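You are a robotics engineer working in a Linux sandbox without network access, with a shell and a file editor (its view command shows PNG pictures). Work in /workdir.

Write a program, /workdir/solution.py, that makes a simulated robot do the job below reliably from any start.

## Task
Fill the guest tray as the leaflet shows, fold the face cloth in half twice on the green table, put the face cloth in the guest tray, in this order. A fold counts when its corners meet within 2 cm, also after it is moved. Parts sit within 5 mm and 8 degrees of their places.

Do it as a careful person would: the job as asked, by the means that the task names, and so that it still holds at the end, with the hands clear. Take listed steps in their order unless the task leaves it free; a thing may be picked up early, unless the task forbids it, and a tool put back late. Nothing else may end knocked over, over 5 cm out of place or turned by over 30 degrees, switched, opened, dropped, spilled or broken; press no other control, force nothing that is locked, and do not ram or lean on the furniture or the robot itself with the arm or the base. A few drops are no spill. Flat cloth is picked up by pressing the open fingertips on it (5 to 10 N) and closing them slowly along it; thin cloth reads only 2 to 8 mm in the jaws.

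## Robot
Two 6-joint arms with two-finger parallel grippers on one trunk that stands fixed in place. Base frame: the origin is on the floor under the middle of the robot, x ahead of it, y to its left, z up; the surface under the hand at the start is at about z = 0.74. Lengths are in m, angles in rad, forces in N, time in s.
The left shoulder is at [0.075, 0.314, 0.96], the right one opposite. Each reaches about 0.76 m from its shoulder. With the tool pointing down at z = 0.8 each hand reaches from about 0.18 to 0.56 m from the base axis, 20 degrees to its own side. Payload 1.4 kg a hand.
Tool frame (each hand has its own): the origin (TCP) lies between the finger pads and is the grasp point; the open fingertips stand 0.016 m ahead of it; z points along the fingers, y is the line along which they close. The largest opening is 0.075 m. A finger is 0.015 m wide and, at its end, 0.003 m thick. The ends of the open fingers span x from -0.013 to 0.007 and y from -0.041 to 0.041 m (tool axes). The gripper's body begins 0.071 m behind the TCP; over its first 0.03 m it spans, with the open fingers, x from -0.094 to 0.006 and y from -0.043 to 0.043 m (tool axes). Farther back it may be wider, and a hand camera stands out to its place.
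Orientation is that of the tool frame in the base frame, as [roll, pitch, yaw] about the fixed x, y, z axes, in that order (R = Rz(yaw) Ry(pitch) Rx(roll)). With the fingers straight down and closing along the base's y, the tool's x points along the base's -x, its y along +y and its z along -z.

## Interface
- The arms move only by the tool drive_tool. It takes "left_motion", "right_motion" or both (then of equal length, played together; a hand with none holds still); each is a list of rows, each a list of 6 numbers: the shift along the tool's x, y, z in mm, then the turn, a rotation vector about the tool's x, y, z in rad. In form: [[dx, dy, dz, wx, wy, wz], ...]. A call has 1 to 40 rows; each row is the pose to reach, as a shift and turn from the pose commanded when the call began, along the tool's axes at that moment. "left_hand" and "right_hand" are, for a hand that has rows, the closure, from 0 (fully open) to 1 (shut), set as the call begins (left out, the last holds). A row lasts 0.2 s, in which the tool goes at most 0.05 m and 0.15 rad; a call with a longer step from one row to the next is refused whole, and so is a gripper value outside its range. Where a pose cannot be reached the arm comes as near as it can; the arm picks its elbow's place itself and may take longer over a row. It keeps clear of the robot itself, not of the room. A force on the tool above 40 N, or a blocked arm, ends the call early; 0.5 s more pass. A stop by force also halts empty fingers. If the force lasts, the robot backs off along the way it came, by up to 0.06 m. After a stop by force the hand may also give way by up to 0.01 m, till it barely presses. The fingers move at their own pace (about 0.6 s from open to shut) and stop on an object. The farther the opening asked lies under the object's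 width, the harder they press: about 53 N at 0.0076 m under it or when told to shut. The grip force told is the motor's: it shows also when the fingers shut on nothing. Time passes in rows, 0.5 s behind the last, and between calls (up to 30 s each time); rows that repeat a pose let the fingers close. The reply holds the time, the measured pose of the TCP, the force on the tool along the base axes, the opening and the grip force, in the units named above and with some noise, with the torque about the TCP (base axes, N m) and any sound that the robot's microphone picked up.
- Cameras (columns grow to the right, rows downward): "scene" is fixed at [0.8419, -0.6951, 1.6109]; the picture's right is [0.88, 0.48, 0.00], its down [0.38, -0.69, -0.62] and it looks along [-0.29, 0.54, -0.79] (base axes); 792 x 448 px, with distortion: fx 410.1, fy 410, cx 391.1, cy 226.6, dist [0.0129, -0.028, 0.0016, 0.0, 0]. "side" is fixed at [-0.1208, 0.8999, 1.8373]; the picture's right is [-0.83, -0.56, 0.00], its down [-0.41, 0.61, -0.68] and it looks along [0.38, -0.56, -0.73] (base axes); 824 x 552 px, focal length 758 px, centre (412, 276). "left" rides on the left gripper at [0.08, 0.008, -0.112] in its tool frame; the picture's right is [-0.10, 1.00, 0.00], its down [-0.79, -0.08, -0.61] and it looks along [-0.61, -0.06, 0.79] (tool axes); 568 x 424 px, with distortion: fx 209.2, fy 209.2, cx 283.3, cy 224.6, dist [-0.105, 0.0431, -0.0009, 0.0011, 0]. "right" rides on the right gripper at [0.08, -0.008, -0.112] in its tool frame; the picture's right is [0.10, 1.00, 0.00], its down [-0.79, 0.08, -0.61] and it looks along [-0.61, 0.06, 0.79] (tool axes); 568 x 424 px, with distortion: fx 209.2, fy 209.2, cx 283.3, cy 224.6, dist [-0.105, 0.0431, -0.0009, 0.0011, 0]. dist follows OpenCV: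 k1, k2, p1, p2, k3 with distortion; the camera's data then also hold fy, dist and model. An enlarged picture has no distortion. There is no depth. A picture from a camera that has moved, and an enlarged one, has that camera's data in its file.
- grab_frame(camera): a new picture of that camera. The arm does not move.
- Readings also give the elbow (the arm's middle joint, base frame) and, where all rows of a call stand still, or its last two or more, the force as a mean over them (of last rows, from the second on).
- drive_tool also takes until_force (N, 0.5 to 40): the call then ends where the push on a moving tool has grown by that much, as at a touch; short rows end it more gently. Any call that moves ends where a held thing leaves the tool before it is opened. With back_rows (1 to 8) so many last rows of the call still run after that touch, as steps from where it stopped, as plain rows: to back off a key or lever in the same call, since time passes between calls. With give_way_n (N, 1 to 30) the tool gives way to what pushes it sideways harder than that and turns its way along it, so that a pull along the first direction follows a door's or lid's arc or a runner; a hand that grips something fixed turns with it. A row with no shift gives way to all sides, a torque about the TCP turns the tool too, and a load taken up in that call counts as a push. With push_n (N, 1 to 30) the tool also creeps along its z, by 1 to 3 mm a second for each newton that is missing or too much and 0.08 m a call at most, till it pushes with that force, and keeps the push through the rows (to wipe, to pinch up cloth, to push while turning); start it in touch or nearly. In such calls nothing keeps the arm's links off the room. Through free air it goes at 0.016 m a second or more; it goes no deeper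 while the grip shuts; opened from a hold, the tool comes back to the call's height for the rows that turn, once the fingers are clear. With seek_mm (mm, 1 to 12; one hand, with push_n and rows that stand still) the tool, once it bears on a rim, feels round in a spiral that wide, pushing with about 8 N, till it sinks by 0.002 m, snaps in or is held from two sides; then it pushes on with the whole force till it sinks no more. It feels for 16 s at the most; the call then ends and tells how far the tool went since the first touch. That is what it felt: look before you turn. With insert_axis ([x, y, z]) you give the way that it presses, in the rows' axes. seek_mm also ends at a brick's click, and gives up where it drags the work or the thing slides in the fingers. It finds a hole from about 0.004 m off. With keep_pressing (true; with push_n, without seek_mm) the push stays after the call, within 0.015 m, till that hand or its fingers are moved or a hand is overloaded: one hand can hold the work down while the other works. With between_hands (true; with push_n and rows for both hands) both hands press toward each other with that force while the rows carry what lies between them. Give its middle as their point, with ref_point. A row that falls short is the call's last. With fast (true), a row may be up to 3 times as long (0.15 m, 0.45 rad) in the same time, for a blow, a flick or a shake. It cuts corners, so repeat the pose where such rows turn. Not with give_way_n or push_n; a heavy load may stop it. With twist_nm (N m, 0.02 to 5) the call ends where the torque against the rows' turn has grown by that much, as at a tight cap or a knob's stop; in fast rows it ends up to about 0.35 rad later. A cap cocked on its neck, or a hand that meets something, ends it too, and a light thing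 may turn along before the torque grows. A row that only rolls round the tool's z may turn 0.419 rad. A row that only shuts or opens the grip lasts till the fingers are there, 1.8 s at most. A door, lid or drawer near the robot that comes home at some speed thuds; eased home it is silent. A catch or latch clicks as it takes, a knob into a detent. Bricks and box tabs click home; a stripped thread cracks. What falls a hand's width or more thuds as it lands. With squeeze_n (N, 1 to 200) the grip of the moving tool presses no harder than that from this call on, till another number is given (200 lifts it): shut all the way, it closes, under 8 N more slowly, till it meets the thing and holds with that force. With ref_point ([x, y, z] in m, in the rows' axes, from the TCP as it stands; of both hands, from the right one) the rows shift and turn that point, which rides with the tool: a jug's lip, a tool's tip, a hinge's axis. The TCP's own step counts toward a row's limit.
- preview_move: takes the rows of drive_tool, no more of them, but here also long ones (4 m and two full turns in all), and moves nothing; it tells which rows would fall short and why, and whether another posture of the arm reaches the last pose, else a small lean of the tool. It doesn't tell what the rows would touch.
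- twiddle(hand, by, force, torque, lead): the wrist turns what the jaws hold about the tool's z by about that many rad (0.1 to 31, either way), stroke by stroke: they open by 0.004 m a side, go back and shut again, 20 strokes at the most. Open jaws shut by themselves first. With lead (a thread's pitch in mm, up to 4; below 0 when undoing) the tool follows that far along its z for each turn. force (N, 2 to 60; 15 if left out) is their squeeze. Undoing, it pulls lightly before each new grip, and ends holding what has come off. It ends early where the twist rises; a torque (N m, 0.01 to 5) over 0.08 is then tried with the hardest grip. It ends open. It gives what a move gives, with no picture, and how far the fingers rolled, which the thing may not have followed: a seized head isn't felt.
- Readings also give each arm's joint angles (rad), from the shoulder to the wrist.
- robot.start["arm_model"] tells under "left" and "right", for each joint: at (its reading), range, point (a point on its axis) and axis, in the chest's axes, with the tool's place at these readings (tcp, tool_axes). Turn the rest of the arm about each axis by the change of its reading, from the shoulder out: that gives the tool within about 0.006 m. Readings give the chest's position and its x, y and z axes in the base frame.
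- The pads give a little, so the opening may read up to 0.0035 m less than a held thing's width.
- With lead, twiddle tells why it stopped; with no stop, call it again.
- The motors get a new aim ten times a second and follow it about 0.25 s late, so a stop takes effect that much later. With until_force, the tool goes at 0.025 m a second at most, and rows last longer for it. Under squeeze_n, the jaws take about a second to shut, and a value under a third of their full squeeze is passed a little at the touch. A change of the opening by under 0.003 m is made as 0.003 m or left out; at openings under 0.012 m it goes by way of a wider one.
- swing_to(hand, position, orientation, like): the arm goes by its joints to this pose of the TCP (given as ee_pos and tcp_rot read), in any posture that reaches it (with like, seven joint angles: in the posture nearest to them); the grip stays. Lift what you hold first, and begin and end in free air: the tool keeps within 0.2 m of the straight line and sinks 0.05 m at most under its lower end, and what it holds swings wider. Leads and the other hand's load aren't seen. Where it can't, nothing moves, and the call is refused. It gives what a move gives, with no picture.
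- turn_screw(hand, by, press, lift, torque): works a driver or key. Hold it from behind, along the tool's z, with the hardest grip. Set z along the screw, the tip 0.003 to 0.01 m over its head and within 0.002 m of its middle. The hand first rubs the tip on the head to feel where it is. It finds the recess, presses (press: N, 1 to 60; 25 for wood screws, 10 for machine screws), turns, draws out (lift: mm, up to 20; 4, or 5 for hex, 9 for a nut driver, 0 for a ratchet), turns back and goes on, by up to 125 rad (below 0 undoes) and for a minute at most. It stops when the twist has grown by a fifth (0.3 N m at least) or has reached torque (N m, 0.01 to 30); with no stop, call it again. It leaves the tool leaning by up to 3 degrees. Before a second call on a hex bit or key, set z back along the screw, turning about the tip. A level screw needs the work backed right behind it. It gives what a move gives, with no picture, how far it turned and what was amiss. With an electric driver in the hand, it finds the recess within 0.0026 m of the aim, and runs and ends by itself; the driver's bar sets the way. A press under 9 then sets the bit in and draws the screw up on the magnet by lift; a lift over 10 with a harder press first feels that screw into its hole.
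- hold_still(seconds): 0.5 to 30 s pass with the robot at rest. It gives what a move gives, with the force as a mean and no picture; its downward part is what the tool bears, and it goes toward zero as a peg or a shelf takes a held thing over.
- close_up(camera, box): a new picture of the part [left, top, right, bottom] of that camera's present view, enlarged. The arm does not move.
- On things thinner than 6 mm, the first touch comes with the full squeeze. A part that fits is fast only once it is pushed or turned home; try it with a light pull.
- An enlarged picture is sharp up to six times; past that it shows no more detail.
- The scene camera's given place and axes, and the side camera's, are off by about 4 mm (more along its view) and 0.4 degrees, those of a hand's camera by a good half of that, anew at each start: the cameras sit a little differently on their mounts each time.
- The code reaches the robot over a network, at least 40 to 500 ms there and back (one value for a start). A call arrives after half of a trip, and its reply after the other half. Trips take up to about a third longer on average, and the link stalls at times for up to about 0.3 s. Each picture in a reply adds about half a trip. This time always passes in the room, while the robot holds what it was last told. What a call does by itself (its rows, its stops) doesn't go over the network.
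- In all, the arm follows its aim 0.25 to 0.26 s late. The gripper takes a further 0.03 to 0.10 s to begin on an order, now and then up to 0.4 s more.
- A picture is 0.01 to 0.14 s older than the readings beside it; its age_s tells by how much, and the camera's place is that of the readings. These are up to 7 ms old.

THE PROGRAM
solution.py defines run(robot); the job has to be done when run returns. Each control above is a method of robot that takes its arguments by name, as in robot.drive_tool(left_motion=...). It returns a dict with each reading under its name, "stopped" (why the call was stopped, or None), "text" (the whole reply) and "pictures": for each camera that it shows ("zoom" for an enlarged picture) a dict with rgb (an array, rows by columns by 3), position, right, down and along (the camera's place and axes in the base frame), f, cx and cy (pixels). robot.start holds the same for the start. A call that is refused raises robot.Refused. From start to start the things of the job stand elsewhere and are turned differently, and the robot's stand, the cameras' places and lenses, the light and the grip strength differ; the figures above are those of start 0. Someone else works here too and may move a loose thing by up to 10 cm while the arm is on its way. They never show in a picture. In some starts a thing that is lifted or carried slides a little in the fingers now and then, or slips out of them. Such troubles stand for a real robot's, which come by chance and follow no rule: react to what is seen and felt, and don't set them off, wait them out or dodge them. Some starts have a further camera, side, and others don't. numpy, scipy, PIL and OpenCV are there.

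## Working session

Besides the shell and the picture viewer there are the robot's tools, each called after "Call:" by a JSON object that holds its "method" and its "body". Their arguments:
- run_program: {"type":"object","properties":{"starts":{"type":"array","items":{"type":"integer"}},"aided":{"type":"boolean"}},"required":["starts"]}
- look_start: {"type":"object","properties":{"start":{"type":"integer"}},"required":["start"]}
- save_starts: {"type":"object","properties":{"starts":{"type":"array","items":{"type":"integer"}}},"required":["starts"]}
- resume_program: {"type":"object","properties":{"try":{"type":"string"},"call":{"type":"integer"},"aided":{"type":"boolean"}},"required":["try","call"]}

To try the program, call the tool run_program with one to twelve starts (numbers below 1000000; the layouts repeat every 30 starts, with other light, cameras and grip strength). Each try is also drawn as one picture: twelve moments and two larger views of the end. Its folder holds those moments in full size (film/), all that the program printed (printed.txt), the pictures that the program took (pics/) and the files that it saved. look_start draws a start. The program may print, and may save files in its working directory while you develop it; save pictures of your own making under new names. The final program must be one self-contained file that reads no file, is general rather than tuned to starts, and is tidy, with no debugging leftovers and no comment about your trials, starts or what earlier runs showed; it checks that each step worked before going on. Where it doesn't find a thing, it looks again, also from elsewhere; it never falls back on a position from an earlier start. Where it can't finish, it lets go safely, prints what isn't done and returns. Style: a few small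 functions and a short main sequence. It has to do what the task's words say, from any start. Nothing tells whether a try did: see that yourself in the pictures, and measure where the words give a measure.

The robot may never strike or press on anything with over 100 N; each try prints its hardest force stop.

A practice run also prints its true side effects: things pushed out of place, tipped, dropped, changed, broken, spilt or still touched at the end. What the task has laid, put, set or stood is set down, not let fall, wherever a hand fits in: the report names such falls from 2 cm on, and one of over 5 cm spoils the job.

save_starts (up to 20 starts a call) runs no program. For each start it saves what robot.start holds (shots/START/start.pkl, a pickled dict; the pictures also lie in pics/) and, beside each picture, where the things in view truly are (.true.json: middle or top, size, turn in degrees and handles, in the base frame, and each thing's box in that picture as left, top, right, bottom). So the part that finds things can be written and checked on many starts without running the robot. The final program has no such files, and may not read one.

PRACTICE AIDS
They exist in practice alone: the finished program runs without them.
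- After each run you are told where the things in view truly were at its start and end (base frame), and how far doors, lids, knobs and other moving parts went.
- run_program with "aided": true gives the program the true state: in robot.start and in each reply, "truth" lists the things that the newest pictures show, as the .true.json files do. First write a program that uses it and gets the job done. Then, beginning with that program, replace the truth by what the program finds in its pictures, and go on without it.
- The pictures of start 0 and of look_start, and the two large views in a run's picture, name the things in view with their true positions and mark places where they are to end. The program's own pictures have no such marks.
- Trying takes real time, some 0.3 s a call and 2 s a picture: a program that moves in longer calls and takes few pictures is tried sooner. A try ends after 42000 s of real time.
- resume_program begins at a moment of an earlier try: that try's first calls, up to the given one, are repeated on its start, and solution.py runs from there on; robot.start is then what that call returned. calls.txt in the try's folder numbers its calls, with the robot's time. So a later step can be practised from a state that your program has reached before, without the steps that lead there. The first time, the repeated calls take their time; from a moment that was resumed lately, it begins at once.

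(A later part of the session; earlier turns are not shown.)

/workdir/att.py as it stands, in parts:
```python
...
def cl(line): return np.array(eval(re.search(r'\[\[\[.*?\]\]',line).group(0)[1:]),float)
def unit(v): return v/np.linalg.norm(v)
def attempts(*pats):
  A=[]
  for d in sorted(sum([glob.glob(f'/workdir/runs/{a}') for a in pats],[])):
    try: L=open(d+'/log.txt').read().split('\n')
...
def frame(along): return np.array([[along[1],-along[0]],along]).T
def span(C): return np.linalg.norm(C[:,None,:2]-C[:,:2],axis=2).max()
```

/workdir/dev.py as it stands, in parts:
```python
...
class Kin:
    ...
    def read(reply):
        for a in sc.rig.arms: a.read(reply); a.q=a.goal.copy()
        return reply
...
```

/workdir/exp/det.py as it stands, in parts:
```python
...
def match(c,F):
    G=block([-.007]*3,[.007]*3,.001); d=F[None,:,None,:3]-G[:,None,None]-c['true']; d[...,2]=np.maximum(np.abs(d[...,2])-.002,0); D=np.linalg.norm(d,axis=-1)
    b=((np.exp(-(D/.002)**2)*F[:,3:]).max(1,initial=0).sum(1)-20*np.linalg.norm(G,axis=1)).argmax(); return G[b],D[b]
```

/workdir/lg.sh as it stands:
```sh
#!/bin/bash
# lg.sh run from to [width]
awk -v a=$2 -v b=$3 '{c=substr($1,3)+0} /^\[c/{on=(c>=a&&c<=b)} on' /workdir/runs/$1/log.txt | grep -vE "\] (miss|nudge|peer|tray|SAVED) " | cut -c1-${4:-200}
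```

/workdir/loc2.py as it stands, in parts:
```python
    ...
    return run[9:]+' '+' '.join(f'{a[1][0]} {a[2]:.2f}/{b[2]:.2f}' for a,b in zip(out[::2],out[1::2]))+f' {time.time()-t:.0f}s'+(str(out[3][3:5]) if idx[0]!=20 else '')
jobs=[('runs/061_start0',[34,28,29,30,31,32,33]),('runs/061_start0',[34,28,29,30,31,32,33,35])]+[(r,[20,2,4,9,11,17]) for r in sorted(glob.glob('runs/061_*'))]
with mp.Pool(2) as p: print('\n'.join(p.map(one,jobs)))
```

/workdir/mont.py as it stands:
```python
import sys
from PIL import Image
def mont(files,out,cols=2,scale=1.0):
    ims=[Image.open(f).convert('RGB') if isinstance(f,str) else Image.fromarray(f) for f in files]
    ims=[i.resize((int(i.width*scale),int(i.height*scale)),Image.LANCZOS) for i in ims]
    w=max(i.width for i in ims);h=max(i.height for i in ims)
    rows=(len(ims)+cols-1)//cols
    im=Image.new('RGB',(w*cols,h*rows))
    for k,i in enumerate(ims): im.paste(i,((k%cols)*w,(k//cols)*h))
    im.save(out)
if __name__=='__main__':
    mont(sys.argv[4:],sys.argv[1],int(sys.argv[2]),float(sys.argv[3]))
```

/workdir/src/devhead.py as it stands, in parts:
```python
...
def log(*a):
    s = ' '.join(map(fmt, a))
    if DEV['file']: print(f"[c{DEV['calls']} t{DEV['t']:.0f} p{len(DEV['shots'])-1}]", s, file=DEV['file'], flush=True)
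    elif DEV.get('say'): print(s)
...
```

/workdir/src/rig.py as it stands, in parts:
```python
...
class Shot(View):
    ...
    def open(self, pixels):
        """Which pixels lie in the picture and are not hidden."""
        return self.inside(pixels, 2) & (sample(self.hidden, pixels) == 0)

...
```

```bash
cd /workdir; cat src/devhead.py; cat st.py att.py; ls runs/061_start*/ | head -80 | tr '\n' ' '
```

```text
import pickle, time, os, traceback
DEV = dict(shots=[], t0=time.time(), calls=0, t=0, truth=None, file=None)
def fmt(a):
    if isinstance(a, (np.ndarray, np.floating, float)): return str(np.round(np.asarray(a, float), 4).tolist())
    if isinstance(a, (list, tuple)): return '[' + ', '.join(map(fmt, a)) + ']'
    return str(a)
def log(*a):
    s = ' '.join(map(fmt, a))
    if DEV['file']: print(f"[c{DEV['calls']} t{DEV['t']:.0f} p{len(DEV['shots'])-1}]", s, file=DEV['file'], flush=True)
    elif DEV.get('say'): print(s)
def keep(shot):
    if DEV['file']: shot.truth = DEV['truth']; shot.call = DEV['calls']; DEV['shots'].append(shot)
    if len(DEV['shots']) > 30: DEV['shots'][-31] = packed(DEV['shots'][-31])
def packed(s):
    return s if isinstance(s, dict) else dict(rgb=cv2.imencode('.jpg', s.rgb, [cv2.IMWRITE_JPEG_QUALITY, 97, cv2.IMWRITE_JPEG_SAMPLING_FACTOR, cv2.IMWRITE_JPEG_SAMPLING_FACTOR_444])[1] if str(getattr(s, 'note', ''))[:1] != 'C' else cv2.imencode('.png', s.rgb)[1], position=s.position, axes=s.axes, focal=s.focal, centre=s.centre, dist=s.dist, tint=s.tint,
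              hidden=cv2.imencode('.png', s.hidden)[1], cam=s.arm.side if s.arm else 'scene', q=s.q, truth=s.truth, call=s.call, note=getattr(s, 'note', None),
              hands=getattr(s, 'hands', None))
def dev_mem():
    import resource
    return resource.getrusage(resource.RUSAGE_SELF).ru_maxrss // 1024
class Spy:
    def __init__(s, robot):
        s.r = robot; s.start = robot.start; s.Refused = robot.Refused; DEV['truth'] = robot.start.get('truth'); DEV['file'] = open('log.txt', 'w')
    def __getattr__(s, name):
        def call(**k):
            DEV['calls'] += 1
            o = getattr(s.r, name)(**k)
            DEV['t'] = o.get('t', DEV['t']); DEV['truth'] = o.get('truth', DEV['truth']); DEV['last'] = o
            for line in o['text'].split('\n'):
                if not line.startswith(('left', 'right', 'chest', 't:', 'taken')) and 'times' not in line: log('  >>', line)
            return o
        return call
def true_things():
    T = {}
    for t in DEV['truth'] or []:
        n = t['name'].split()[-1]
        if 'centre' in t and 'cheese' not in t['name']: T[{'tube': 'balm'}.get(n, n)] = t
    return T
def dump(extra=None):
    S = [packed(s) for s in DEV['shots']]
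    pickle.dump(dict(shots=S, extra=extra), open('shots.pkl', 'wb'))
    log('real time', round(time.time() - DEV['t0']), 'cpu', round(time.process_time()), 'MB', dev_mem())

def dev_pose(t):
    return np.array(t['centre']), t['tilt']
def dev_true(part):
    t = true_things().get(part.name)
    return t and [((np.array(t['centre']) - part.world([0, 0, max(t['size'][2], part.height) / 2 if part.name == 'candle' else part.height / 2])) * 1000).round(1), t['tilt']]
def dev_offset(scene, part):
    T = true_things(); t, y = T.get(part.name), T.get('tray')
    if not t or not y: return None
    seat = np.array(y['centre']) + turn(2, scene.tray.place.value[2]) @ [*Tray.pockets[part.name if part.name != 'soap' else 'dish'][:2], 0]
    return [((np.array(t['centre']) - seat)[:2] * 1000).round(1), 'foot', round((t['foot_top_z'][0] - .74) * 1000), 'tilt', t['tilt']]

def dev_save(scene, name='state.pkl'):
    rig = scene.rig
    D = dict(table=scene.table.place.value, tray=scene.tray.place.value, leaflet=scene.leaflet.place.value, scene_error=rig.scene_error.value,
             tints={(k.side if k else 'scene'): v for k, v in rig.tints.items()}, lenses={k: {a: b for a, b in v.__dict__.items() if a != 'rgb'} for k, v in rig.lenses.items()},
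             parts=[(p.frame and p.pose(), p.stowed) for p in scene.parts], calls=DEV['calls'],
             arms=[dict(offsets=a.offsets.value, stand=a.stand.value, mount=a.mount.value, **{k: getattr(a, k) for k in ('way', 'trim', 'goal', 'sent', 'parked', 'eye', 'limits', 'base', 'side')}) for a in rig.arms])
    pickle.dump(D, open(name, 'wb')); log('SAVED', name, DEV['calls'])
def dev_load(robot, D):
    rig = Rig.__new__(Rig); rig.robot = robot; rig.arms = []
    for d in D['arms']:
        a = Arm.__new__(Arm); a.__dict__.update(d); a.load = a.hold = None
        for k in ('offsets', 'stand', 'mount'): setattr(a, k, Unknown(d[k], 0.001))
        a.read(robot.start); a.parked_bulk = a.bulk(a.parked); rig.arms.append(a)
    rig.left, rig.right = rig.arms; rig.scene_error = Unknown(D['scene_error'], 0.001)
    rig.tints = {getattr(rig, k, None): v for k, v in D['tints'].items()}; rig.lenses = {}
    for k, v in D['lenses'].items(): rig.lenses[k] = View.__new__(View); rig.lenses[k].__dict__.update(v)
    scene = Scene(rig, Table(D['table']), Tray(D['tray']), Leaflet(D['leaflet'])); rig.screen = scene.leaflet
    for p, (pose, stowed) in zip(scene.parts, D['parts']):
        p.stowed = stowed
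        if pose: p.put(*pose)
    DEV['calls'] = D['calls']; DEV['scene'] = scene
    return scene
def dev_cloth():
    c = true_things().get('cloth')
    return c and [(np.array(c['own_corners']) * 1000 - [0, 0, 740]).round().astype(int).tolist(), c['lies_open']]
def dev_outline(outline, note):
    if DEV['file']:
        DEV['shots'][-1].note = note; DEV['shots'][-1].hands = DEV['outline'] = dict(outline=outline, marks=[]); log(note, dev_cloth())
def dev_mark(points):
    if DEV['file']: DEV['outline']['marks'] = np.array(points)
def dev_note(note, more=None):
    if DEV['file']: DEV['shots'][-1].note = note; DEV['shots'][-1].hands = more
def dev_why(*a):
    DEV['why'] = fmt(a)
    if DEV.get('whys'): log('why', *a)
def dev_zoom(scene, note, r=0.11):
    c = true_things().get('cloth')
    if DEV['file'] and c:
        at = tips(min(scene.rig.arms, key=lambda a: a.pose()[0][2]).pose()) if note in ('held', 'carried') else at_level(c['centre'], .75)
        scene.rig.look(None, at + block([-r, -r, -.01], [r, r, 0], 1)).note = note
        log(note, dev_cloth(), [((tips(a.pose()) * 1000).round(), a.gap) for a in scene.rig.arms if a.pose()[0][2] < .95])
import sys,re,glob,numpy as np
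def cl(line): return np.array(eval(re.search(r'\[\[\[.*?\]\]',line).group(0)[1:]))
for d in sorted(sum([glob.glob(f'runs/{a}') for a in sys.argv[1:]],[])):
    try: L=open(d+'/log.txt').read().split('\n')
    except FileNotFoundError: continue
    out=d[5:]+': '; n=0; order=None
    for l in L:
        m=re.match(r'\[c(\d+) t(\d+) p(-?\d+)\] (\S+)(.*)',l)
        if not m: continue
        c,t,p,tag,rest=m.groups()
        if tag=='TUNE': out+='\n  c'+c+' '+','.join(re.findall(r': ([-\d.]+)',rest)).replace('0.','.')+' '; n=0
        elif tag=='open': n+=1
        elif tag=='FLAT': out+=f'flat({n}) '
        elif tag=='FOLD1':
            C=cl(l); o=np.argsort(C[:,1]); r,lf=o[:2],o[2:]
            r=r[np.argsort(C[r,2])]; L1,L2=r; L4=[i for i in lf if (i-L1)%2==1]; L4=L4[0] if L4 else lf[0]; L3=6-L1-L2-L4; order=[L1,L2,L3,L4]
            out+=f'F1 {(C[L2]-C[L1])[:2].tolist()}{(C[L3]-C[L4])[:2].tolist()} '.replace(', ',',')
        elif tag in('FOLD2','LAID'):
            C=cl(l); C=C[order] if order else C; D=np.linalg.norm(C[:,None,:2]-C[:,:2],axis=2).max()
            out+=f'{tag[0]+tag[-1]} {(C[1:,:2]-C[0,:2]).tolist() if tag!="LAID" else ""}={D:.0f} '.replace(', ',',')
        elif tag=='TROUBLE': out+=f'!c{c}{rest[4:34]}! '
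        elif tag=='STOPPED' and 'force' in rest: out+=f'FORCE c{c} '
        elif tag=='VERDICT': out+=f'V{rest} '
    print(out)
import sys,re,glob,numpy as np
np.set_printoptions(precision=1,suppress=True,linewidth=200)
def cl(line): return np.array(eval(re.search(r'\[\[\[.*?\]\]',line).group(0)[1:]),float)
def unit(v): return v/np.linalg.norm(v)
def attempts(*pats):
  A=[]
  for d in sorted(sum([glob.glob(f'/workdir/runs/{a}') for a in pats],[])):
    try: L=open(d+'/log.txt').read().split('\n')
    except FileNotFoundError: continue
    a={}; tune={}
    for l in L:
        m=re.match(r'\[c(\d+) t(\d+) p(-?\d+)\] (\S+)(.*)',l)
        if not m: continue
        c,t,p,tag,rest=m.groups()
        if tag=='TUNE': tune=eval(rest[:rest.index('}')+1])
        elif tag=='FLAT': a=dict(run=d.split('/')[-1],c=int(c),Q=[],scoop=[],**tune); A.append(a)
        elif tag=='shut' and a and 'nip' not in a: a['nip']=[float(x) for x in re.findall(r'\[([\d.]+), \[',l)]
        elif tag=='FOLD1':
            C=cl(l); o=np.argsort(C[:,1]); r,lf=o[:2],o[2:]
            best=min([(C[i,2]+C[j,2],i,j) for i in r for j in lf if (i-j)%2==1] or [(0,r[0],lf[0])]); L1,L4=best[1:]; L2=r.sum()-L1; L3=lf.sum()-L4
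            a['order']=[L1,L2,L3,L4]; a['F1']=C[a['order']]
        elif tag in('FOLD2','LAID') and 'order' in a: a[{'FOLD2':'F2','LAID':'LD'}[tag]]=cl(l)[a['order']]
        elif tag=='folded' and a: a['Q'].append(np.array(eval(re.search(r'\[\[.*?\]\]',rest).group(0)))*1000)
        elif tag=='scoop' and a: a['scoop'].append(float(rest.split()[0]))
        elif tag in('held','carried') and 'how' in a and 'LD' not in a: a.setdefault('mid',[]).append((tag,cl(l)[a['order']],int(p)))
        elif tag=='grab' and a: a['how']=rest
        elif tag=='bay' and a: a['along']=np.array(eval(re.search(r'\[.*?\]',rest).group(0)))
  return A
def frame(along): return np.array([[along[1],-along[0]],along]).T
def span(C): return np.linalg.norm(C[:,None,:2]-C[:,:2],axis=2).max()
runs/061_start0/: calls.txt film.png log.txt printed.txt shots.pkl solution.py  runs/061_start10/: bay0.pkl bay1.pkl calls.txt film.png flat0.pkl flat1.pkl flat2.pkl log.txt packet0.pkl packet1.pkl printed.txt solution.py state.pkl strip0.pkl strip1.pkl strip2.pkl  runs/061_start11/: bay1.pkl bay2.pkl calls.txt film.png flat0.pkl flat1.pkl flat2.pkl flat3.pkl log.txt packet1.pkl packet2.pkl printed.txt shots.pkl solution.py state.pkl strip1.pkl strip2.pkl strip3.pkl  runs/061_start2/: bay0.pkl bay2.pkl bay3.pkl calls.txt film.png flat0.pkl flat1.pkl flat2.pkl flat3.pkl log.txt packet0.pkl packet2.pkl packet3.pkl printed.txt solution.py state.pkl strip0.pkl strip2.pkl strip3.pkl  runs/061_start20/: bay3.pkl bay4.pkl calls.txt film.png flat0.pkl flat1.pkl flat2.pkl flat3.pkl flat4.pkl log.txt packet3.pkl packet4.pkl 
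```

```bash
cd /workdir; python3 st.py '061_*' 2>&1 | cut -c1-220 | head -80
```

```text
061_start0: !c97 load has slipped! !c115 soap is not where it was! !c135 soap is not where it was! !c153 soap is not where it was! !c171 soap is not where it was! !c189 soap is not where it was! 
061_start10: 
  c194 .032,0,.5 flat(4) F1 [12,-7][1,-14] F2 [[14,-7],[-2,-3],[-8,2]]=24 LD =27 
  c421 .04,.008,.5 !c459 cloth is not in the fingers! !c475 cloth is not in the fingers! !c491 cloth is not in the fingers! !c507 cloth is not in the fingers! !c523 cloth is not in the fingers! !c541 load has slipped! fl
  c845 .032,0,.5 !c884 cloth is not in the fingers! flat(7) F1 [-1,-6][-6,-14] !c1067 move was cut short! 
061_start11: 
  c173 .032,0,.5 flat(4) !c244 lower half of the cloth does ! 
  c250 .04,0,.5 flat(9) F1 [0,-1][-15,-6] F2 [[-1,-2],[-25,-3],[-16,10]]=25 LD =27 
  c569 .04,.008,.5 !c609 load has slipped! flat(7) F1 [-1,-5][-10,-12] F2 [[-2,-5],[8,-14],[9,-2]]=16 LD =24 
  c867 .04,.008,.5 flat(6) F1 [-23,1][-3,-10] !c1017 fold is not neat! 
061_start2: 
  c188 .04,0,.5 flat(4) F1 [-5,-2][-18,-12] F2 [[-5,-2],[-28,-3],[-9,9]]=28 LD =34 
  c411 .032,0,.4 flat(5) !c523 load has slipped! 
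  c528 .04,0,.5 flat(6) F1 [-19,6][-23,-10] F2 [[-28,5],[-28,2],[-17,19]]=28 LD =33 
  c784 .032,0,.4 !c822 cloth is not in the fingers! flat(14) F1 [7,4][-1,-13] F2 [[5,1],[-2,-9],[-6,2]]=12 LD =13 !c1217 balm is not where it was! 
061_start20: 
  c241 .04,.008,.5 flat(6) !c349 lower half of the cloth does ! 
  c355 .032,.008,.5 flat(8) !c499 lower half of the cloth does ! 
  c505 .032,0,.5 flat(3) !c567ose is out of reach! 
  c573 .032,0,.4 flat(3) F1 [10,-3][-7,-14] F2 [[10,-4],[-15,8],[-10,11]]=28 LD =32 
  c779 .04,0,.4 flat(9) F1 [8,-8][-9,-17] F2 [[8,-10],[-5,-1],[2,-4]]=16 LD =18 
061_start28: !c79 dish is not in the fingers! 
  c202 .032,0,.5 flat(4) !c275 load has slipped! 
  c280 .04,0,.4 flat(4) F1 [4,-8][-11,-14] F2 [[3,-9],[16,1],[20,27]]=40 LD =42 
  c516 .032,.008,.4 flat(5) F1 [11,-4][0,-16] F2 [[7,-7],[3,-6],[4,-4]]=10 LD =15 
  c774 .032,.008,.4 flat(6) F1 [8,-6][-11,-17] F2 [[5,-6],[2,-9],[11,1]]=13 FORCE c1013 !c1014 move was cut short! 
  c1017 .032,.008,.5 flat(6) !c1139 load has slipped! 
061_start4: !c83 tray is not where it was! 
  c255 .04,0,.4 !c408 cloth is out of reach! flat(14) F1 [3,-3][-5,-18] F2 [[-1,-4],[-23,-1],[-20,6]]=23 LD =26 
  c667 .032,0,.5 flat(8) F1 [4,-6][-4,-13] F2 [[4,-7],[-2,-9],[5,-1]]=11 LD =15 
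  c1006 .032,.008,.5 !c1080 load has slipped! flat(7) F1 [-1,-3][-8,-12] F2 [[-2,-6],[1,-12],[6,-3]]=12 LD =16 
061_start8: !c64 dish is not where it was! 
  c215 .04,.008,.5 flat(6) F1 [22,-4][-7,-19] F2 [[21,-5],[20,22],[-27,129]]=142 !c403 fold is not neat! 
  c405 .032,0,.4 flat(6) !c516 load has slipped! 
  c521 .04,0,.5 flat(5) F1 [3,-8][-14,-17] F2 [[2,-8],[-6,-3],[7,-7]]=14 LD =37 
  c756 .04,.008,.4 !c991 load has slipped! flat(16) F1 [8,1][-9,-9] !c1123 cloth is out of reach! 
```

```bash
cd /workdir; for a in "061_start2 508 524" "061_start28 258 276" "061_start28 1124 1140" "061_start8 500 517"; do echo "== $a"; ./lg.sh $a 170 | grep -v "corner \|pressed"; done
```

```text
== 061_start2 508 524
[c511 t1036 p137] seen [[[575, 342, 3], [286, 329, 3], [283, 43, 3], [577, 49, 3]], 0.98]
[c511 t1036 p137] open 0.9402 [0.2897, 0.2914, 0.2913, 0.292] [0.0029, 0.0017, 0.0054, 0.0063]
[c511 t1036 p137] FLAT [[[575, 342, 3], [286, 329, 3], [283, 43, 3], [577, 49, 3]], 0.98]
[c511 t1036 p137] laying [[0.2875, 0.3352], [0.2871, 0.0432]] [-0.04, 0.32] span 0.2468 0 [[left, 0.2601, [0.0119, -0.0119]], [right, 0.2357, [0.0119, 0.0119]]]
[c519 t1054 p139] shut [[4.0, [-6.8805, 1.7204, 1.8052]], [3.2, [-2.337, -2.2675, 1.5643]]]
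[c521 t1060 p139]   >> stopped in row 16 (right hand): the held thing left the tool; the commanded pose is now the measured one
[c521 t1060 p139] STOPPED stopped in row 16 (right hand): the held thing left the tool; the commanded pose is now the measured one []
[c523 t1062 p139] TROUBLE the load has slipped
== 061_start28 258 276
[c263 t545 p66] seen [[[278, 59, 3], [570, 64, 5], [573, 346, 12], [279, 357, 3]], 0.98]
[c263 t545 p66] open 0.9513 [0.2947, 0.2913, 0.2907, 0.295] [0.0048, 0.008, 0.0022, 0.0052]
[c263 t545 p66] FLAT [[[278, 59, 3], [570, 64, 5], [573, 346, 12], [279, 357, 3]], 0.98]
[c263 t545 p66] laying [[0.2796, 0.3544], [0.2763, 0.0594]] [-0.04, 0.32] span 0.2498 0 [[left, 0.2624, [0.0117, -0.012]], [right, 0.0974, [0.012, 0.0117]]]
[c271 t563 p68] shut [[4.5, [-4.5643, -0.0843, 1.292]], [2.7, [-0.0335, -0.7625, 1.7722]]]
[c273 t573 p68]   >> stopped in row 34 (right hand): the held thing left the tool; the commanded pose is now the measured one
[c273 t573 p68] STOPPED stopped in row 34 (right hand): the held thing left the tool; the commanded pose is now the measured one []
[c275 t575 p68] TROUBLE the load has slipped
== 061_start28 1124 1140
[c1126 t2223 p293]   >> stops so far: 1, the hardest at 40 N
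[c1126 t2223 p293] seen [[[596, 349, 3], [565, 63, 3], [281, 85, 6], [305, 381, 4]], 1.0]
[c1126 t2223 p293] open 0.9542 [0.2927, 0.2931, 0.2929, 0.2953] [0.0065, 0.0109, 0.0042, 0.0065]
[c1126 t2223 p293] FLAT [[[596, 349, 3], [565, 63, 3], [281, 85, 6], [305, 381, 4]], 1.0]
[c1126 t2223 p293] laying [[0.3058, 0.3782], [0.2793, 0.084]] [-0.04, 0.32] span 0.2421 0 [[left, 0.2644, [0.0108, -0.0129]], [right, 0.176, [0.0129, 0.0108]]]
[c1127 t2227 p293]   >> stops so far: 1, the hardest at 40 N
[c1128 t2234 p293]   >> stops so far: 1, the hardest at 40 N
[c1131 t2236 p295]   >> stops so far: 1, the hardest at 40 N
[c1132 t2238 p295]   >> stops so far: 1, the hardest at 40 N
[c1133 t2239 p295]   >> stops so far: 1, the hardest at 40 N
[c1134 t2240 p295]   >> stops so far: 1, the hardest at 40 N
[c1135 t2242 p295]   >> stops so far: 1, the hardest at 40 N
[c1135 t2242 p295] shut [[3.6, [-2.7834, 1.402, 0.3735]], [2.1, [-4.2229, -0.5937, 0.5235]]]
[c1136 t2244 p295]   >> stops so far: 1, the hardest at 40 N
[c1137 t2252 p295]   >> stops so far: 1, the hardest at 40 N
[c1137 t2252 p295]   >> stopped in row 33 (right hand): the held thing left the tool; the commanded pose is now the measured one
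[c1137 t2252 p295] STOPPED stopped in row 33 (right hand): the held thing left the tool; the commanded pose is now the measured one []
[c1138 t2252 p295]   >> stops so far: 1, the hardest at 40 N
[c1139 t2253 p295]   >> stops so far: 1, the hardest at 40 N
[c1139 t2253 p295] TROUBLE the load has slipped
[c1140 t2254 p295]   >> stops so far: 1, the hardest at 40 N
== 061_start8 500 517
[c504 t1167 p126] seen [[[347, 270, 3], [364, -27, 3], [655, -4, 3], [642, 274, 10]], 0.98]
[c504 t1167 p126] open 0.9327 [0.2891, 0.2796, 0.2937, 0.2983] [0.0054, 0.0002, 0.0039, 0.0078]
[c504 t1167 p126] FLAT [[[347, 270, 3], [364, -27, 3], [655, -4, 3], [642, 274, 10]], 0.98]
[c504 t1167 p126] laying [[0.3435, 0.2741], [0.3576, -0.0239]] [-0.04, 0.32] span 0.2531 0 [[left, 0.2534, [0.0124, -0.0113]], [right, 0.2134, [0.0113, 0.0124]]]
[c512 t1188 p128] shut [[2.3, [-3.8128, 3.014, 1.78]], [2.7, [0.9643, 1.073, 1.6303]]]
[c514 t1194 p128]   >> stopped in row 20 (left hand): the held thing left the tool; the commanded pose is now the measured one
[c514 t1194 p128] STOPPED stopped in row 20 (left hand): the held thing left the tool; the commanded pose is now the measured one []
[c516 t1196 p128] TROUBLE the load has slipped
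```

```bash
cd /workdir; sed -i 's/grep -vE "\\] (miss|nudge|peer|tray|SAVED) "/grep -vE "\\] (miss|nudge|peer|tray|SAVED) |stops so far"/' lg.sh; cat > f2.py <<'E'
from att import *
for a in attempts('059_*','061_*'):
    pass
import re
for d in sorted(glob.glob('runs/059_*')+glob.glob('runs/061_*')):
    try: L=open(d+'/log.txt').read().split('\n')
    except FileNotFoundError: continue
    on=False; nip=.032; out=[]
    for l in L:
        m=re.match(r'\[c(\d+) t(\d+) p(-?\d+)\] (\S+)(.*)',l)
        if not m: continue
        c,t,p,tag,rest=m.groups()
        if tag=='TUNE': T=eval(rest[:rest.index('}')+1]); nip=T.get('nip',.032); sl=T.get('slack',0)
        if tag=='FLAT': on=True; g=None
        if on and tag=='shut': g=[float(x) for x in re.findall(r'\[([\d.]+), \[',l)]
        if on and tag in('TROUBLE','FOLD1'):
            on=False; out.append(f"{int(nip*1000)}/{int(sl*1000)} {g} {'ok' if tag=='FOLD1' else rest[5:14]}")
    if out: print(d[5:],' | '.join(out))
E
python3 f2.py
```

```text
059_start1 32/0 [2.3, 2.6] ok | 32/0 [4.3, 4.3] ok | 32/0 [2.6, 2.3] ok
059_start14 32/0 [2.7, 2.2] ok | 32/0 [2.2, 3.4] ok
059_start19 32/0 [2.3, 2.3] load has  | 32/0 [2.3, 2.3] load has  | 32/0 [4.6, 4.2] ok | 32/0 [2.7, 2.3] ok | 32/0 [4.2, 4.9] ok
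059_start21 32/0 [5.1, 2.9] ok | 32/0 [2.6, 2.2] ok | 32/0 [2.6, 2.2] ok | 32/0 [2.2, 2.4] ok
059_start3 32/0 [2.4, 2.4] load has  | 32/0 [2.8, 3.6] ok | 32/0 [4.9, 3.4] ok | 32/0 [10.2, 9.9] ok | 32/0 [4.5, 8.7] lower hal
059_start5 32/0 [2.4, 3.4] ok | 32/0 [2.7, 2.7] ok | 32/0 [2.7, 2.7] ok | 32/0 [2.4, 2.0] load has 
061_start10 32/0 [2.4, 2.2] ok | 40/8 [6.6, 6.1] ok | 32/0 [2.4, 3.2] ok
061_start11 32/0 [3.1, 2.6] lower hal | 40/0 [3.9, 7.3] ok | 40/8 [3.4, 2.9] ok | 40/8 [12.5, 13.0] ok
061_start2 40/0 [8.4, 8.8] ok | 32/0 [4.0, 3.2] load has  | 40/0 [13.2, 15.2] ok | 32/0 [2.4, 2.4] ok
061_start20 40/8 [6.2, 3.8] lower hal | 32/8 [2.7, 5.7] lower hal | 32/0 [4.3, 2.4] se is out | 32/0 [4.1, 5.1] ok | 40/0 [11.1, 10.0] ok
061_start28 32/0 [4.5, 2.7] load has  | 40/0 [8.1, 9.6] ok | 32/8 [3.3, 2.1] ok | 32/8 [4.2, 2.4] ok | 32/8 [3.6, 2.1] load has 
061_start4 40/0 [2.6, 6.6] ok | 32/0 [5.0, 2.3] ok | 32/8 [5.9, 3.0] ok
061_start8 40/8 [4.2, 2.7] ok | 32/0 [2.3, 2.7] load has  | 40/0 [4.6, 4.6] ok | 40/8 [2.3, 3.8] ok
```

```bash
cd /workdir; cat > f3.py <<'E'
from att import *
def s(v): return '('+','.join(f'{x:3.0f}' for x in v)+')'
for a in attempts(*sys.argv[1:]):
    if 'F2' not in a: continue
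    F1,F2=a['F1'],a['F2']; 
    o=f"{a['run'][1:3]}_{a['run'][9:]:2} {a['c']:4} w2={a.get('w2',0):.2f} F1{s((F1[1]-F1[0])[:2])}{s((F1[2]-F1[3])[:2])} F2{s((F2[1]-F2[0])[:2])}{s((F2[2]-F2[0])[:2])}{s((F2[3]-F2[0])[:2])}={span(F2):3.0f}"
    if 'LD' in a and 'along' in a:
        Q=a['Q'][1]; al=unit(Q[2:].mean(0)-Q[:2].mean(0)); P=(F2[:,:2]-F2[:,:2].mean(0))@frame(al); D=(a['LD'][:,:2]-a['LD'][:,:2].mean(0))@frame(a['along'])
        M=D-P; M-=M[1:].mean(0)
        o+=' mv'+''.join(s(m) for m in M)+f"={span(a['LD']):3.0f} g{a['scoop'][2]:.0f},{a['scoop'][-1]:.0f} z{s(a['LD'][:,2])}"
    print(o)
E
python3 f3.py '059_*' '061_*'
```

```text
59_1   386 w2=0.40 F1(  1, -5)(-21,-16) F2(  0, -6)(  2,-16)( 13, -7)= 16 mv( -5, -5)(  3, -4)( -3,  0)( -0,  4)= 18 g8,14 z(  9, 13, 18, 30)
59_1   598 w2=0.40 F1(  9, -2)(-10,-10) F2(  6, -3)( -1,-16)( -1, -5)= 16 mv(  2, -9)( -2,  3)( -1,  4)(  3, -7)= 14 g11,10 z(  9, 15, 13, 30)
59_1   822 w2=0.40 F1(  3, -1)(-10,-11) F2(  2, -5)(  2,-13)(  9, -3)= 13 mv( -3,-12)(  3, -4)(  0,  1)( -3,  3)= 15 g8,15 z( 11, 15, 26, 28)
59_14  296 w2=0.50 F1( 12,  0)(-21,-12) F2( 11, -4)(  7,-29)( 19,-23)= 30 mv( 25,-25)(  5, -1)( -1, -0)( -4,  1)= 26 g8,13 z(  9, 14,  9, 20)
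59_19  526 w2=0.40 F1(  9, -6)(-13,-14) F2(  8, -6)(  2,-23)(  4,-19)= 23 mv( -5, -5)( -2, -0)( -0,  2)(  3, -2)= 19 g11,15 z(  9, 13,  9, 18)
59_19  736 w2=0.40 F1(  7, -6)(-21,-17) F2(  6, -8)(  6,-22)( 23,-18)= 29 mv( 12,-10)( -1, -2)( -2,  3)(  3, -0)= 22 g6,13 z(  9, 12, 13, 35)
59_19  965 w2=0.40 F1(  3, -2)(-25,-11) F2(  0, -6)( -3,-26)( 14,-23)= 27 mv( -4,-13)( -2, -2)( -2,  1)(  4,  0)= 25 g11,13 z(  9, 14,  9, 29)
59_21  271 w2=0.50 F1(  5, -4)(-22,-14) F2(  0, -7)( 29,-17)( 10,-24)= 34 mv(  9,-13)(  4,  3)( -1,  3)( -3, -5)= 26 g7,14 z(  9, 13, 14, 35)
59_21  474 w2=0.40 F1(  3, -2)(-10,-10) F2(  3, -4)(  5,-26)(  5,-16)= 26 mv(-24, 48)( 10,-12)( -4,  6)( -6,  6)= 74 g8,14 z( 16, 16, 31, 29)
59_21  663 w2=0.40 F1( 16, -3)(-21,-17) F2( 14, -6)(  8,-20)( 22,-17)= 28 mv( -2,  1)(  4, -4)( -2, -0)( -1,  4)= 27 g8,12 z( 10, 11, 10, 29)
59_21  864 w2=0.40 F1(  8,  2)( -6,-11) F2(  9,  1)(  1, -6)(  0,  7)= 13 mv( -5,  9)( -1, -3)(  1,  3)(  1, -1)= 16 g7,16 z(  9,  9, 14, 37)
59_3   332 w2=0.50 F1( -3, -3)(-16,-12) F2( -2, -5)( -3, -9)(  5,  5)= 16
59_3   544 w2=0.40 F1( -9, -5)(-27,-15) F2(-14, -5)(-31,-20)( -1,-19)= 37 mv(-19, 20)( -6,  9)(  4, -5)(  2, -3)= 48 g9,10 z( 13, 16, 10, 16)
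59_3   790 w2=0.40 F1( -5, -4)(-27,-10) F2( -7, -5)(-18, -9)(  4,  2)= 25 mv( -1, -3)(  2, -5)( -1,  1)( -1,  4)= 26 g12,15 z(  9, 13, 11, 29)
59_5   379 w2=0.40 F1(  0,  0)(-10, -7) F2( -1, -1)(  3, -9)(  9,  3)= 13 mv(  1, -5)(  4,-13)( -2,  5)( -1,  7)= 25 g8,15 z(  9, 15, 20, 29)
59_5   561 w2=0.50 F1(  2,  1)(-22, -6) F2( -1,  0)(  0, -8)(  9,  8)= 18 mv(  2, -6)(  4, -8)( -3,  5)( -0,  3)= 19 g10,17 z(  9, 17, 24, 27)
61_10  253 w2=0.50 F1( 12, -7)(  1,-14) F2( 14, -7)( -2, -3)( -8,  2)= 24 mv(  6,-22)(  0, -0)(  0,  1)( -0, -1)= 27 g8,15 z( 14, 14, 10, 23)
61_10  675 w2=0.50 F1(  2,  0)(-57, 31) F2(  1, -1)(-11,-15)(-11, -2)= 19 mv(  9,-20)(  4, -2)(  2, -1)( -6,  3)= 32 g8,16 z(  9, 14,  9, 23)
61_11  400 w2=0.50 F1(  0, -1)(-15, -6) F2( -1, -2)(-25, -3)(-16, 10)= 25 mv(  4,  2)( -3, -1)(  2, -0)(  1,  1)= 27 g11,16 z(  9, 16, 16, 35)
61_11  711 w2=0.50 F1( -1, -5)(-10,-12) F2( -2, -5)(  8,-14)(  9, -2)= 16 mv( 11,-17)( -0,  8)( -2, -1)(  2, -7)= 24 g12,16 z( 12,  9, 19, 26)
61_2   245 w2=0.50 F1( -5, -2)(-18,-12) F2( -5, -2)(-28, -3)( -9,  9)= 28 mv(  5,-11)( -3, -2)( -0,  1)(  3,  0)= 34 g11,14 z( 10, 10, 17, 29)
61_2   629 w2=0.50 F1(-19,  6)(-23,-10) F2(-28,  5)(-28,  2)(-17, 19)= 28 mv(  2,  3)(  2, -3)( -3,  2)(  2,  1)= 33 g10,19 z(  9, 10, 15, 32)
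61_2  1029 w2=0.40 F1(  7,  4)( -1,-13) F2(  5,  1)( -2, -9)( -6,  2)= 12 mv(  4, -4)(  1, -0)( -1,  1)( -0, -0)= 13 g8,15 z(  9, 17, 17, 35)
61_20  623 w2=0.40 F1( 10, -3)( -7,-14) F2( 10, -4)(-15,  8)(-10, 11)= 28 mv(-12, 23)(  2,  5)(  2, -4)( -4, -1)= 32 g8,12 z( 21, 27, 23, 40)
61_20  946 w2=0.40 F1(  8, -8)( -9,-17) F2(  8,-10)( -5, -1)(  2, -4)= 16 mv(  1,-19)(  2,  1)( -1, -1)( -1,  0)= 18 g8,15 z( 11, 15, 25, 27)
61_28  345 w2=0.40 F1(  4, -8)(-11,-14) F2(  3, -9)( 16,  1)( 20, 27)= 40 mv( 12, -4)(  4, -1)( -6, -0)(  2,  2)= 42 g12,13 z(  9, 12, 38, 44)
61_28  618 w2=0.40 F1( 11, -4)(  0,-16) F2(  7, -7)(  3, -6)(  4, -4)= 10 mv(  1,  8)(  1,  4)( -0, -2)( -1, -3)= 15 g7,16 z(  9, 11, 22, 29)
61_28  897 w2=0.40 F1(  8, -6)(-11,-17) F2(  5, -6)(  2, -9)( 11,  1)= 13
61_4   495 w2=0.40 F1(  3, -3)( -5,-18) F2( -1, -4)(-23, -1)(-20,  6)= 23 mv(  3,  1)( -2,  0)(  0, -3)(  1,  2)= 26 g12,15 z(  9, 20, 20, 31)
61_4   831 w2=0.50 F1(  4, -6)( -4,-13) F2(  4, -7)( -2, -9)(  5, -1)= 11 mv(  4,-10)(  2, -3)(  0, -2)( -2,  4)= 15 g8,16 z( 10, 15, 18, 27)
61_4  1145 w2=0.50 F1( -1, -3)( -8,-12) F2( -2, -6)(  1,-12)(  6, -3)= 12 mv( -3, -6)(  3, -6)( -2,  1)( -1,  5)= 16 g7,15 z(  9, 13, 29, 28)
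61_8   313 w2=0.50 F1( 22, -4)( -7,-19) F2( 21, -5)( 20, 22)(-27,129)=142
61_8   604 w2=0.50 F1(  3, -8)(-14,-17) F2(  2, -8)( -6, -3)(  7, -7)= 14 mv( 10, -1)( 13,-10)( -8,  8)( -5,  2)= 37 g8,13 z(  9, 13, 21, 28)
```

```bash
cd /workdir; cat cv.py; cat dev.py | head -60
```

```text
# cv.py RUN note index : rectified views of one corner set with truth (green), detections (red) and ray hits (yellow)
exec(open('/workdir/dev.py').read())
import re,ast
def sets(run):
    S,X=load('/workdir/runs/'+run); out=[]; last=None
    for l in open(f'/workdir/runs/{run}/log.txt'):
        m=re.match(r'\[c(\d+) t\d+ p(-?\d+)\] (\S+) (.*)',l)
        if not m: continue
        if m[3]=='seen': last=np.array(ast.literal_eval(m[4])[0])/1000+[0,0,.74]
        if re.fullmatch(r'C\d',m[3]):
            n=int(m[4].split()[0]); p=int(m[2]); out.append(dict(run=run,note=m[3],c=int(m[1]),shots=S[p-n+1:p+1],T=last,D=np.array(ast.literal_eval(m[4].split(None,2)[2]))/1000))
    return out
H=dict(C0=.008,C1=.008,C2=.014,C3=.02,C4=.02)
def geo(s):
    c,inw=s['shots'][0].hands[:2]; return at_level(c+.012*inw,.74+H[s['note']]),unit(np.array([inw-leftwards(inw),inw+leftwards(inw)]))
def tiles(s,hits=True):
    target,sides=geo(s); ims=[]
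    for u in s['shots']:
        ready(u); g=target+at_level(np.stack(np.meshgrid(*[np.arange(-.045,.045,GRAIN)[:300]]*2),-1)@sides,0.)
        im=np.clip(np.sqrt(sample(u.smooth,u.project(g))/255)*290-15,0,255).astype(np.uint8).copy()
        def px(P): return ((u.on_level(u.project(P),target[2])[...,:2]-target[:2])@sides.T+.045)/GRAIN
        for P in s['T']: cv2.circle(im,tuple(px(P).round().astype(int)),2,(0,255,0),-1)
        for P in s['D']: cv2.circle(im,tuple(px(P).round().astype(int)),7,(255,0,0),1)
        if hits:
            r,sc=corner_rays(u,target,sides)
            for a,b in zip(r,sc): v=tuple(px(u.position+a*.2).round().astype(int)); cv2.circle(im,v,1,(255,255,0),-1); cv2.putText(im,str(int(b*10)),(v[0]+3,v[1]-3),0,.35,(255,255,0))
        ims.append(im)
    return ims+[ims[0]*0]*(6-len(ims))
if __name__=='__main__':
    A=[s for s in sets(sys.argv[1]) if str(s['c']) in sys.argv[2:]]; sheet(sum([tiles(s) for s in A],[]))
import pickle,glob,json,sys,time
for f in open('/workdir/src/ORDER').read().split(): exec(compile(open(f'/workdir/src/{f}.py').read(),f'/workdir/src/{f}.py','exec'))
exec(open('/workdir/src/devhead.py').read())
sys.path.insert(0,'/workdir')
from mont import mont
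np.set_printoptions(precision=4,suppress=True,linewidth=200)
def joints(o,side): return np.delete(np.array(o[side+'_joint angles']),2)
def truth(s):
    T={}
    for k in (s%30,s%30+30):
      for f in glob.glob(f'/workdir/shots/{k}/pics/*.true.json'):
        for t in json.load(open(f))['things']:
            n=t['name'].split()[-1]
            if 'cheese' in t['name']: continue
            if n=='tray' and 'top' in t: n='bay'
            T[{'tube':'balm'}.get(n,n)]=dict(t,c=np.array(t.get('centre',t.get('top'))))
    return T
class FakeRobot:
    class Refused(Exception): pass
    def __init__(s,k): s.start=pickle.load(open(f'/workdir/shots/{k}/start.pkl','rb'))
    def swing_to(s,**k): return s.start
    def grab_frame(s,camera): return s.start
    def close_up(s,camera,box): return dict(pictures=dict(zoom=s.start['pictures'][camera]))
def load(run):
    """shots of a run as Shot objects with frozen poses"""
    D=pickle.load(open(f'{run}/shots.pkl','rb')); out=[]
    for d in D['shots']:
        s=Shot.__new__(Shot); s.__dict__.update(d); s.rgb=cv2.imdecode(d['rgb'],1); s.hidden=cv2.imdecode(d['hidden'],0)
        s.size=np.array(s.rgb.shape[1::-1]); s.arm=None; s.given=(s.position,s.axes); s.error=Unknown(np.zeros(6),[0.0007]*3+[0.0025]*3); s.unknowns=[s.error]
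        s.screen=Leaflet(D['extra']['leaflet']); out.append(s)
    return out,D['extra']
def ready(s):
    s.smooth=cv2.GaussianBlur(s.rgb.astype(np.float32),(0,0),0.8); return s
def dots(im,shot,P,col,r=0):
    for u in shot.project(P).reshape(-1,2):
        if shot.inside(u): cv2.circle(im,(int(round(u[0])),int(round(u[1]))),r,col,-1)
def overlay(shot,bodies,hid=True):
    im=shot.rgb.copy()
    if hid: im[cv2.morphologyEx(shot.hidden,cv2.MORPH_GRADIENT,np.ones((2,2)))>0]=(255,0,255)
    for b in bodies:
        o,R=b.pose()
        if hasattr(b,'outlines'):
            for P,_,_ in b.outlines((shot.position-o)@R): dots(im,shot,P@R.T+o,(0,255,255))
        else: dots(im,shot,b.corners(),(0,0,255),2)
    return im
def show(p,u,Z=300):
    m=Match(u,p,3); r=.04*u.scale(p.middle()); c=u.project(p.middle()); k=Z/2/r
    im=cv2.warpAffine(u.rgb,np.array([[k,0,Z/2-k*c[0]],[0,k,Z/2-k*c[1]]]),(Z,Z),flags=cv2.INTER_CUBIC)
    for Q,_,_ in p.outlines(p.local(u.position)):
        for v in (u.project(p.world(Q))-c)*k+Z/2: cv2.circle(im,tuple(v.round().astype(int)),1,(255,0,255),-1)
    for v in (m.pixels-c)*k+Z/2: cv2.circle(im,tuple(v.round().astype(int)),1,(0,255,255),-1)
    return im
def sheet(ims,name='v/s.png',cols=6):
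    ims=list(ims); ims+=[ims[0]*0]*(-len(ims)%cols)
    cv2.imwrite(name,np.vstack([np.hstack(ims[i:i+cols]) for i in range(0,len(ims),cols)])[:,:,::-1])

def true_scene(s):
    rig=Rig(FakeRobot(s)); T=truth(s)
    for a in rig.arms: a.parked=a.goal=a.q=parking_posture(rig,a); a.parked_bulk=a.bulk(a.parked)
    T.setdefault('leaflet',dict(c=T['table']['c']+[.23,-.1,0],yaw=-90))
```

```bash
cd /workdir; cat > ev2.py <<'E'
# ev2.py 'runs' : detections vs truth from logs; one compact line per set
from att import *
import ast
def logsets(*pats):
  for d in sorted(sum([glob.glob(f'/workdir/runs/{a}') for a in pats],[])):
    order=None
    for l in open(d+'/log.txt'):
        m=re.match(r'\[c(\d+) t\d+ p(-?\d+)\] (\S+) (.*)',l)
        if not m: continue
        if m[3]=='seen': last=np.array(ast.literal_eval(m[4])[0],float)
        if m[3]=='FOLD1':
            C=cl(l); o=np.argsort(C[:,1]); r,lf=o[:2],o[2:]
            best=min([(C[i,2]+C[j,2],i,j) for i in r for j in lf if (i-j)%2==1] or [(0,r[0],lf[0])]); L1,L4=best[1:]; order=[L1,r.sum()-L1,lf.sum()-L4,L4]
        if re.fullmatch(r'C\d',m[3]):
            D=np.array(ast.literal_eval(m[4].split(None,2)[2]),float).reshape(-1,3)-[0,0,740]
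            yield d.split('/')[-1],int(m[1]),m[3],int(m[4].split()[0]),last[order],D
def match(T,D):
    best=(1e9,np.zeros(3))
    for t in T:
        for d in D:
            o=d-t
            if np.linalg.norm(o)>13: continue
            M=np.linalg.norm((T[:,None]+o-D)*[1,1,.6],axis=2)
            best=min(best,(np.minimum(M.min(1),6).sum()+.25*np.linalg.norm(o),tuple(o)),key=lambda b:b[0])
    o=np.array(best[1]); M=np.linalg.norm((T[:,None]+o-D)*[1,1,.6],axis=2); j=[-1]*len(T)
    while M.size and M.min()<6.5:
        a,b=np.unravel_index(M.argmin(),M.shape); j[a]=b; M[a]=99; M[:,b]=99
    if max(j)>=0: o=np.mean([D[b]-T[a] for a,b in enumerate(j) if b>=0],0)
    return o,j
def line(T,D):
    o,j=match(T,D); f=lambda v:','.join(f'{x:.0f}' for x in v)
    return ''.join('#' if b>=0 else '.' for b in j)+f' {span(T):.0f}/{span(D) if len(D) else 0:.0f} o({f(o)})'+''.join(f' x({f(D[b]-o-T[0]*[1,1,0])})' for b in range(len(D)) if b not in j)
if __name__=='__main__':
  for run,c,note,n,T,D in logsets(*sys.argv[1:]):
    if note=='C4': print(f' |C4 {len(D)}',end=''); continue
    T=T[{'C0':[0,1],'C1':[3,2]}.get(note,[0,1,2,3])]
    if note=='C1': print(f'\n{run[9:]} c{c}',end='')
    print(f' |{note}:{n} '+line(T,D),end='')
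E
python3 ev2.py '061_*'
```

```text
10 c296 |C1:6 ## 14/13 o(-4,0,-2) x(0,0,8) |C0:6 ## 14/13 o(-2,-1,2) |C2:6 .... 24/0 o(0,0,0) |C3:5 #.## 27/27 o(-2,-4,-1) x(0,1,18) |C4 2
10 c723 |C1:6 .# 65/0 o(-3,0,2) |C0:6 #. 2/0 o(-2,0,-1) |C2:6 ...# 19/0 o(-3,0,2) |C3:5 ..## 32/19 o(-3,-4,0) |C4 2
10 c1039 |C1:6 ## 15/16 o(-4,1,-1) |C0:6 .# 6/0 o(-4,-1,3)
11 c446 |C1:6 ## 16/16 o(5,1,2) |C0:6 ## 1/1 o(4,0,1) |C2:6 ..## 25/16 o(4,-0,0) |C3:6 ..## 27/17 o(3,-2,1) |C4 2
11 c754 |C1:5 ## 16/15 o(5,1,-1) |C0:6 .# 5/0 o(4,-0,3) |C2:6 .### 16/13 o(4,0,2) x(8,-5,18) |C3:6 .### 24/21 o(3,-2,2)
2 c289 |C1:6 ## 22/38 o(0,1,0) x(19,-9,24) |C0:6 .# 5/0 o(-0,1,2) |C2:6 ..## 28/22 o(0,2,2) x(-10,5,16) x(-9,7,20) |C3:4 #.## 34/34 o(0,1,1) |C4 1
2 c675 |C1:6 ## 25/25 o(1,1,1) x(-23,-10,4) |C0:6 ## 20/20 o(1,1,-2) x(-20,7,15) |C2:6 .### 28/21 o(0,2,0) x(-18,17,26) |C3:5 ..## 33/23 o(1,0,1) x(9,22,30)
2 c1075 |C1:6 ## 13/12 o(1,1,-0) |C0:6 ## 8/9 o(-1,2,3) x(6,3,12) |C2:6 ..## 12/13 o(-0,1,3) x(-6,3,16) |C3:6 ..## 13/12 o(0,0,2)
20 c667 |C1:6 ## 16/17 o(-7,3,-2) x(-7,-16,21) |C0:6 ## 10/9 o(-8,2,0) |C2:6 #### 28/28 o(-7,2,-1) x(-9,12,31) |C3:6 .### 32/28 o(-5,-0,3)
20 c991 |C1:6 ## 19/20 o(-8,3,0) |C0:6 ## 11/11 o(-6,3,0) x(-0,-3,7) |C2:6 ..## 16/9 o(-8,2,-1) |C3:6 #### 18/20 o(-5,0,-0)
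28 c391 |C1:6 ## 18/17 o(-1,-0,-0) |C0:6 .# 9/0 o(-1,-2,0) |C2:6 .### 40/40 o(-1,-1,1) |C3:6 .##. 42/14 o(-0,-1,2) |C4 0
28 c663 |C1:6 ## 16/15 o(-1,-1,-0) |C0:6 ## 12/13 o(-0,0,0) x(10,-5,17) x(-1,0,-2) |C2:6 ..## 10/3 o(-2,-0,-1) |C3:6 ..## 15/1 o(1,-0,-2)
28 c939 |C1:5 ## 20/19 o(-1,-0,2) |C0:6 ## 10/10 o(-2,-1,-1) x(9,-4,20) |C2:6 ..## 13/14 o(-0,-1,1)
4 c540 |C1:6 ## 19/20 o(-3,2,-2) x(-5,-20,21) x(2,-2,12) |C0:6 .# 4/0 o(-4,0,1) |C2:6 ..## 23/8 o(-4,1,4) x(-20,2,9) |C3:6 ..## 26/13 o(-2,-1,1) |C4 2
4 c878 |C1:6 ## 14/14 o(-3,1,-1) |C0:6 ## 7/9 o(-2,0,3) x(3,-6,8) |C2:6 ..## 11/12 o(-1,0,2) x(5,-3,19) |C3:6 ..## 15/16 o(-1,-1,2) |C4 2
4 c1191 |C1:6 ## 14/15 o(-3,1,-0) |C0:6 .# 3/0 o(-2,1,-1) |C2:6 .### 12/12 o(-2,1,-1) x(7,-5,21) |C3:6 ..## 16/15 o(-2,-1,-2)
8 c357 |C1:6 ## 20/20 o(-4,3,-0) x(1,-1,5) |C0:6 ## 22/20 o(-5,2,2)
8 c647 |C1:6 ## 22/24 o(-3,2,-2) |C0:6 ## 9/8 o(-4,2,2) |C2:6 ..## 14/15 o(-4,1,1) |C3:5 .##. 37/38 o(-5,2,-1)
8 c1103 |C1:6 ## 13/12 o(-3,2,-2) |C0:6 ## 8/8 o(-5,1,1)
```

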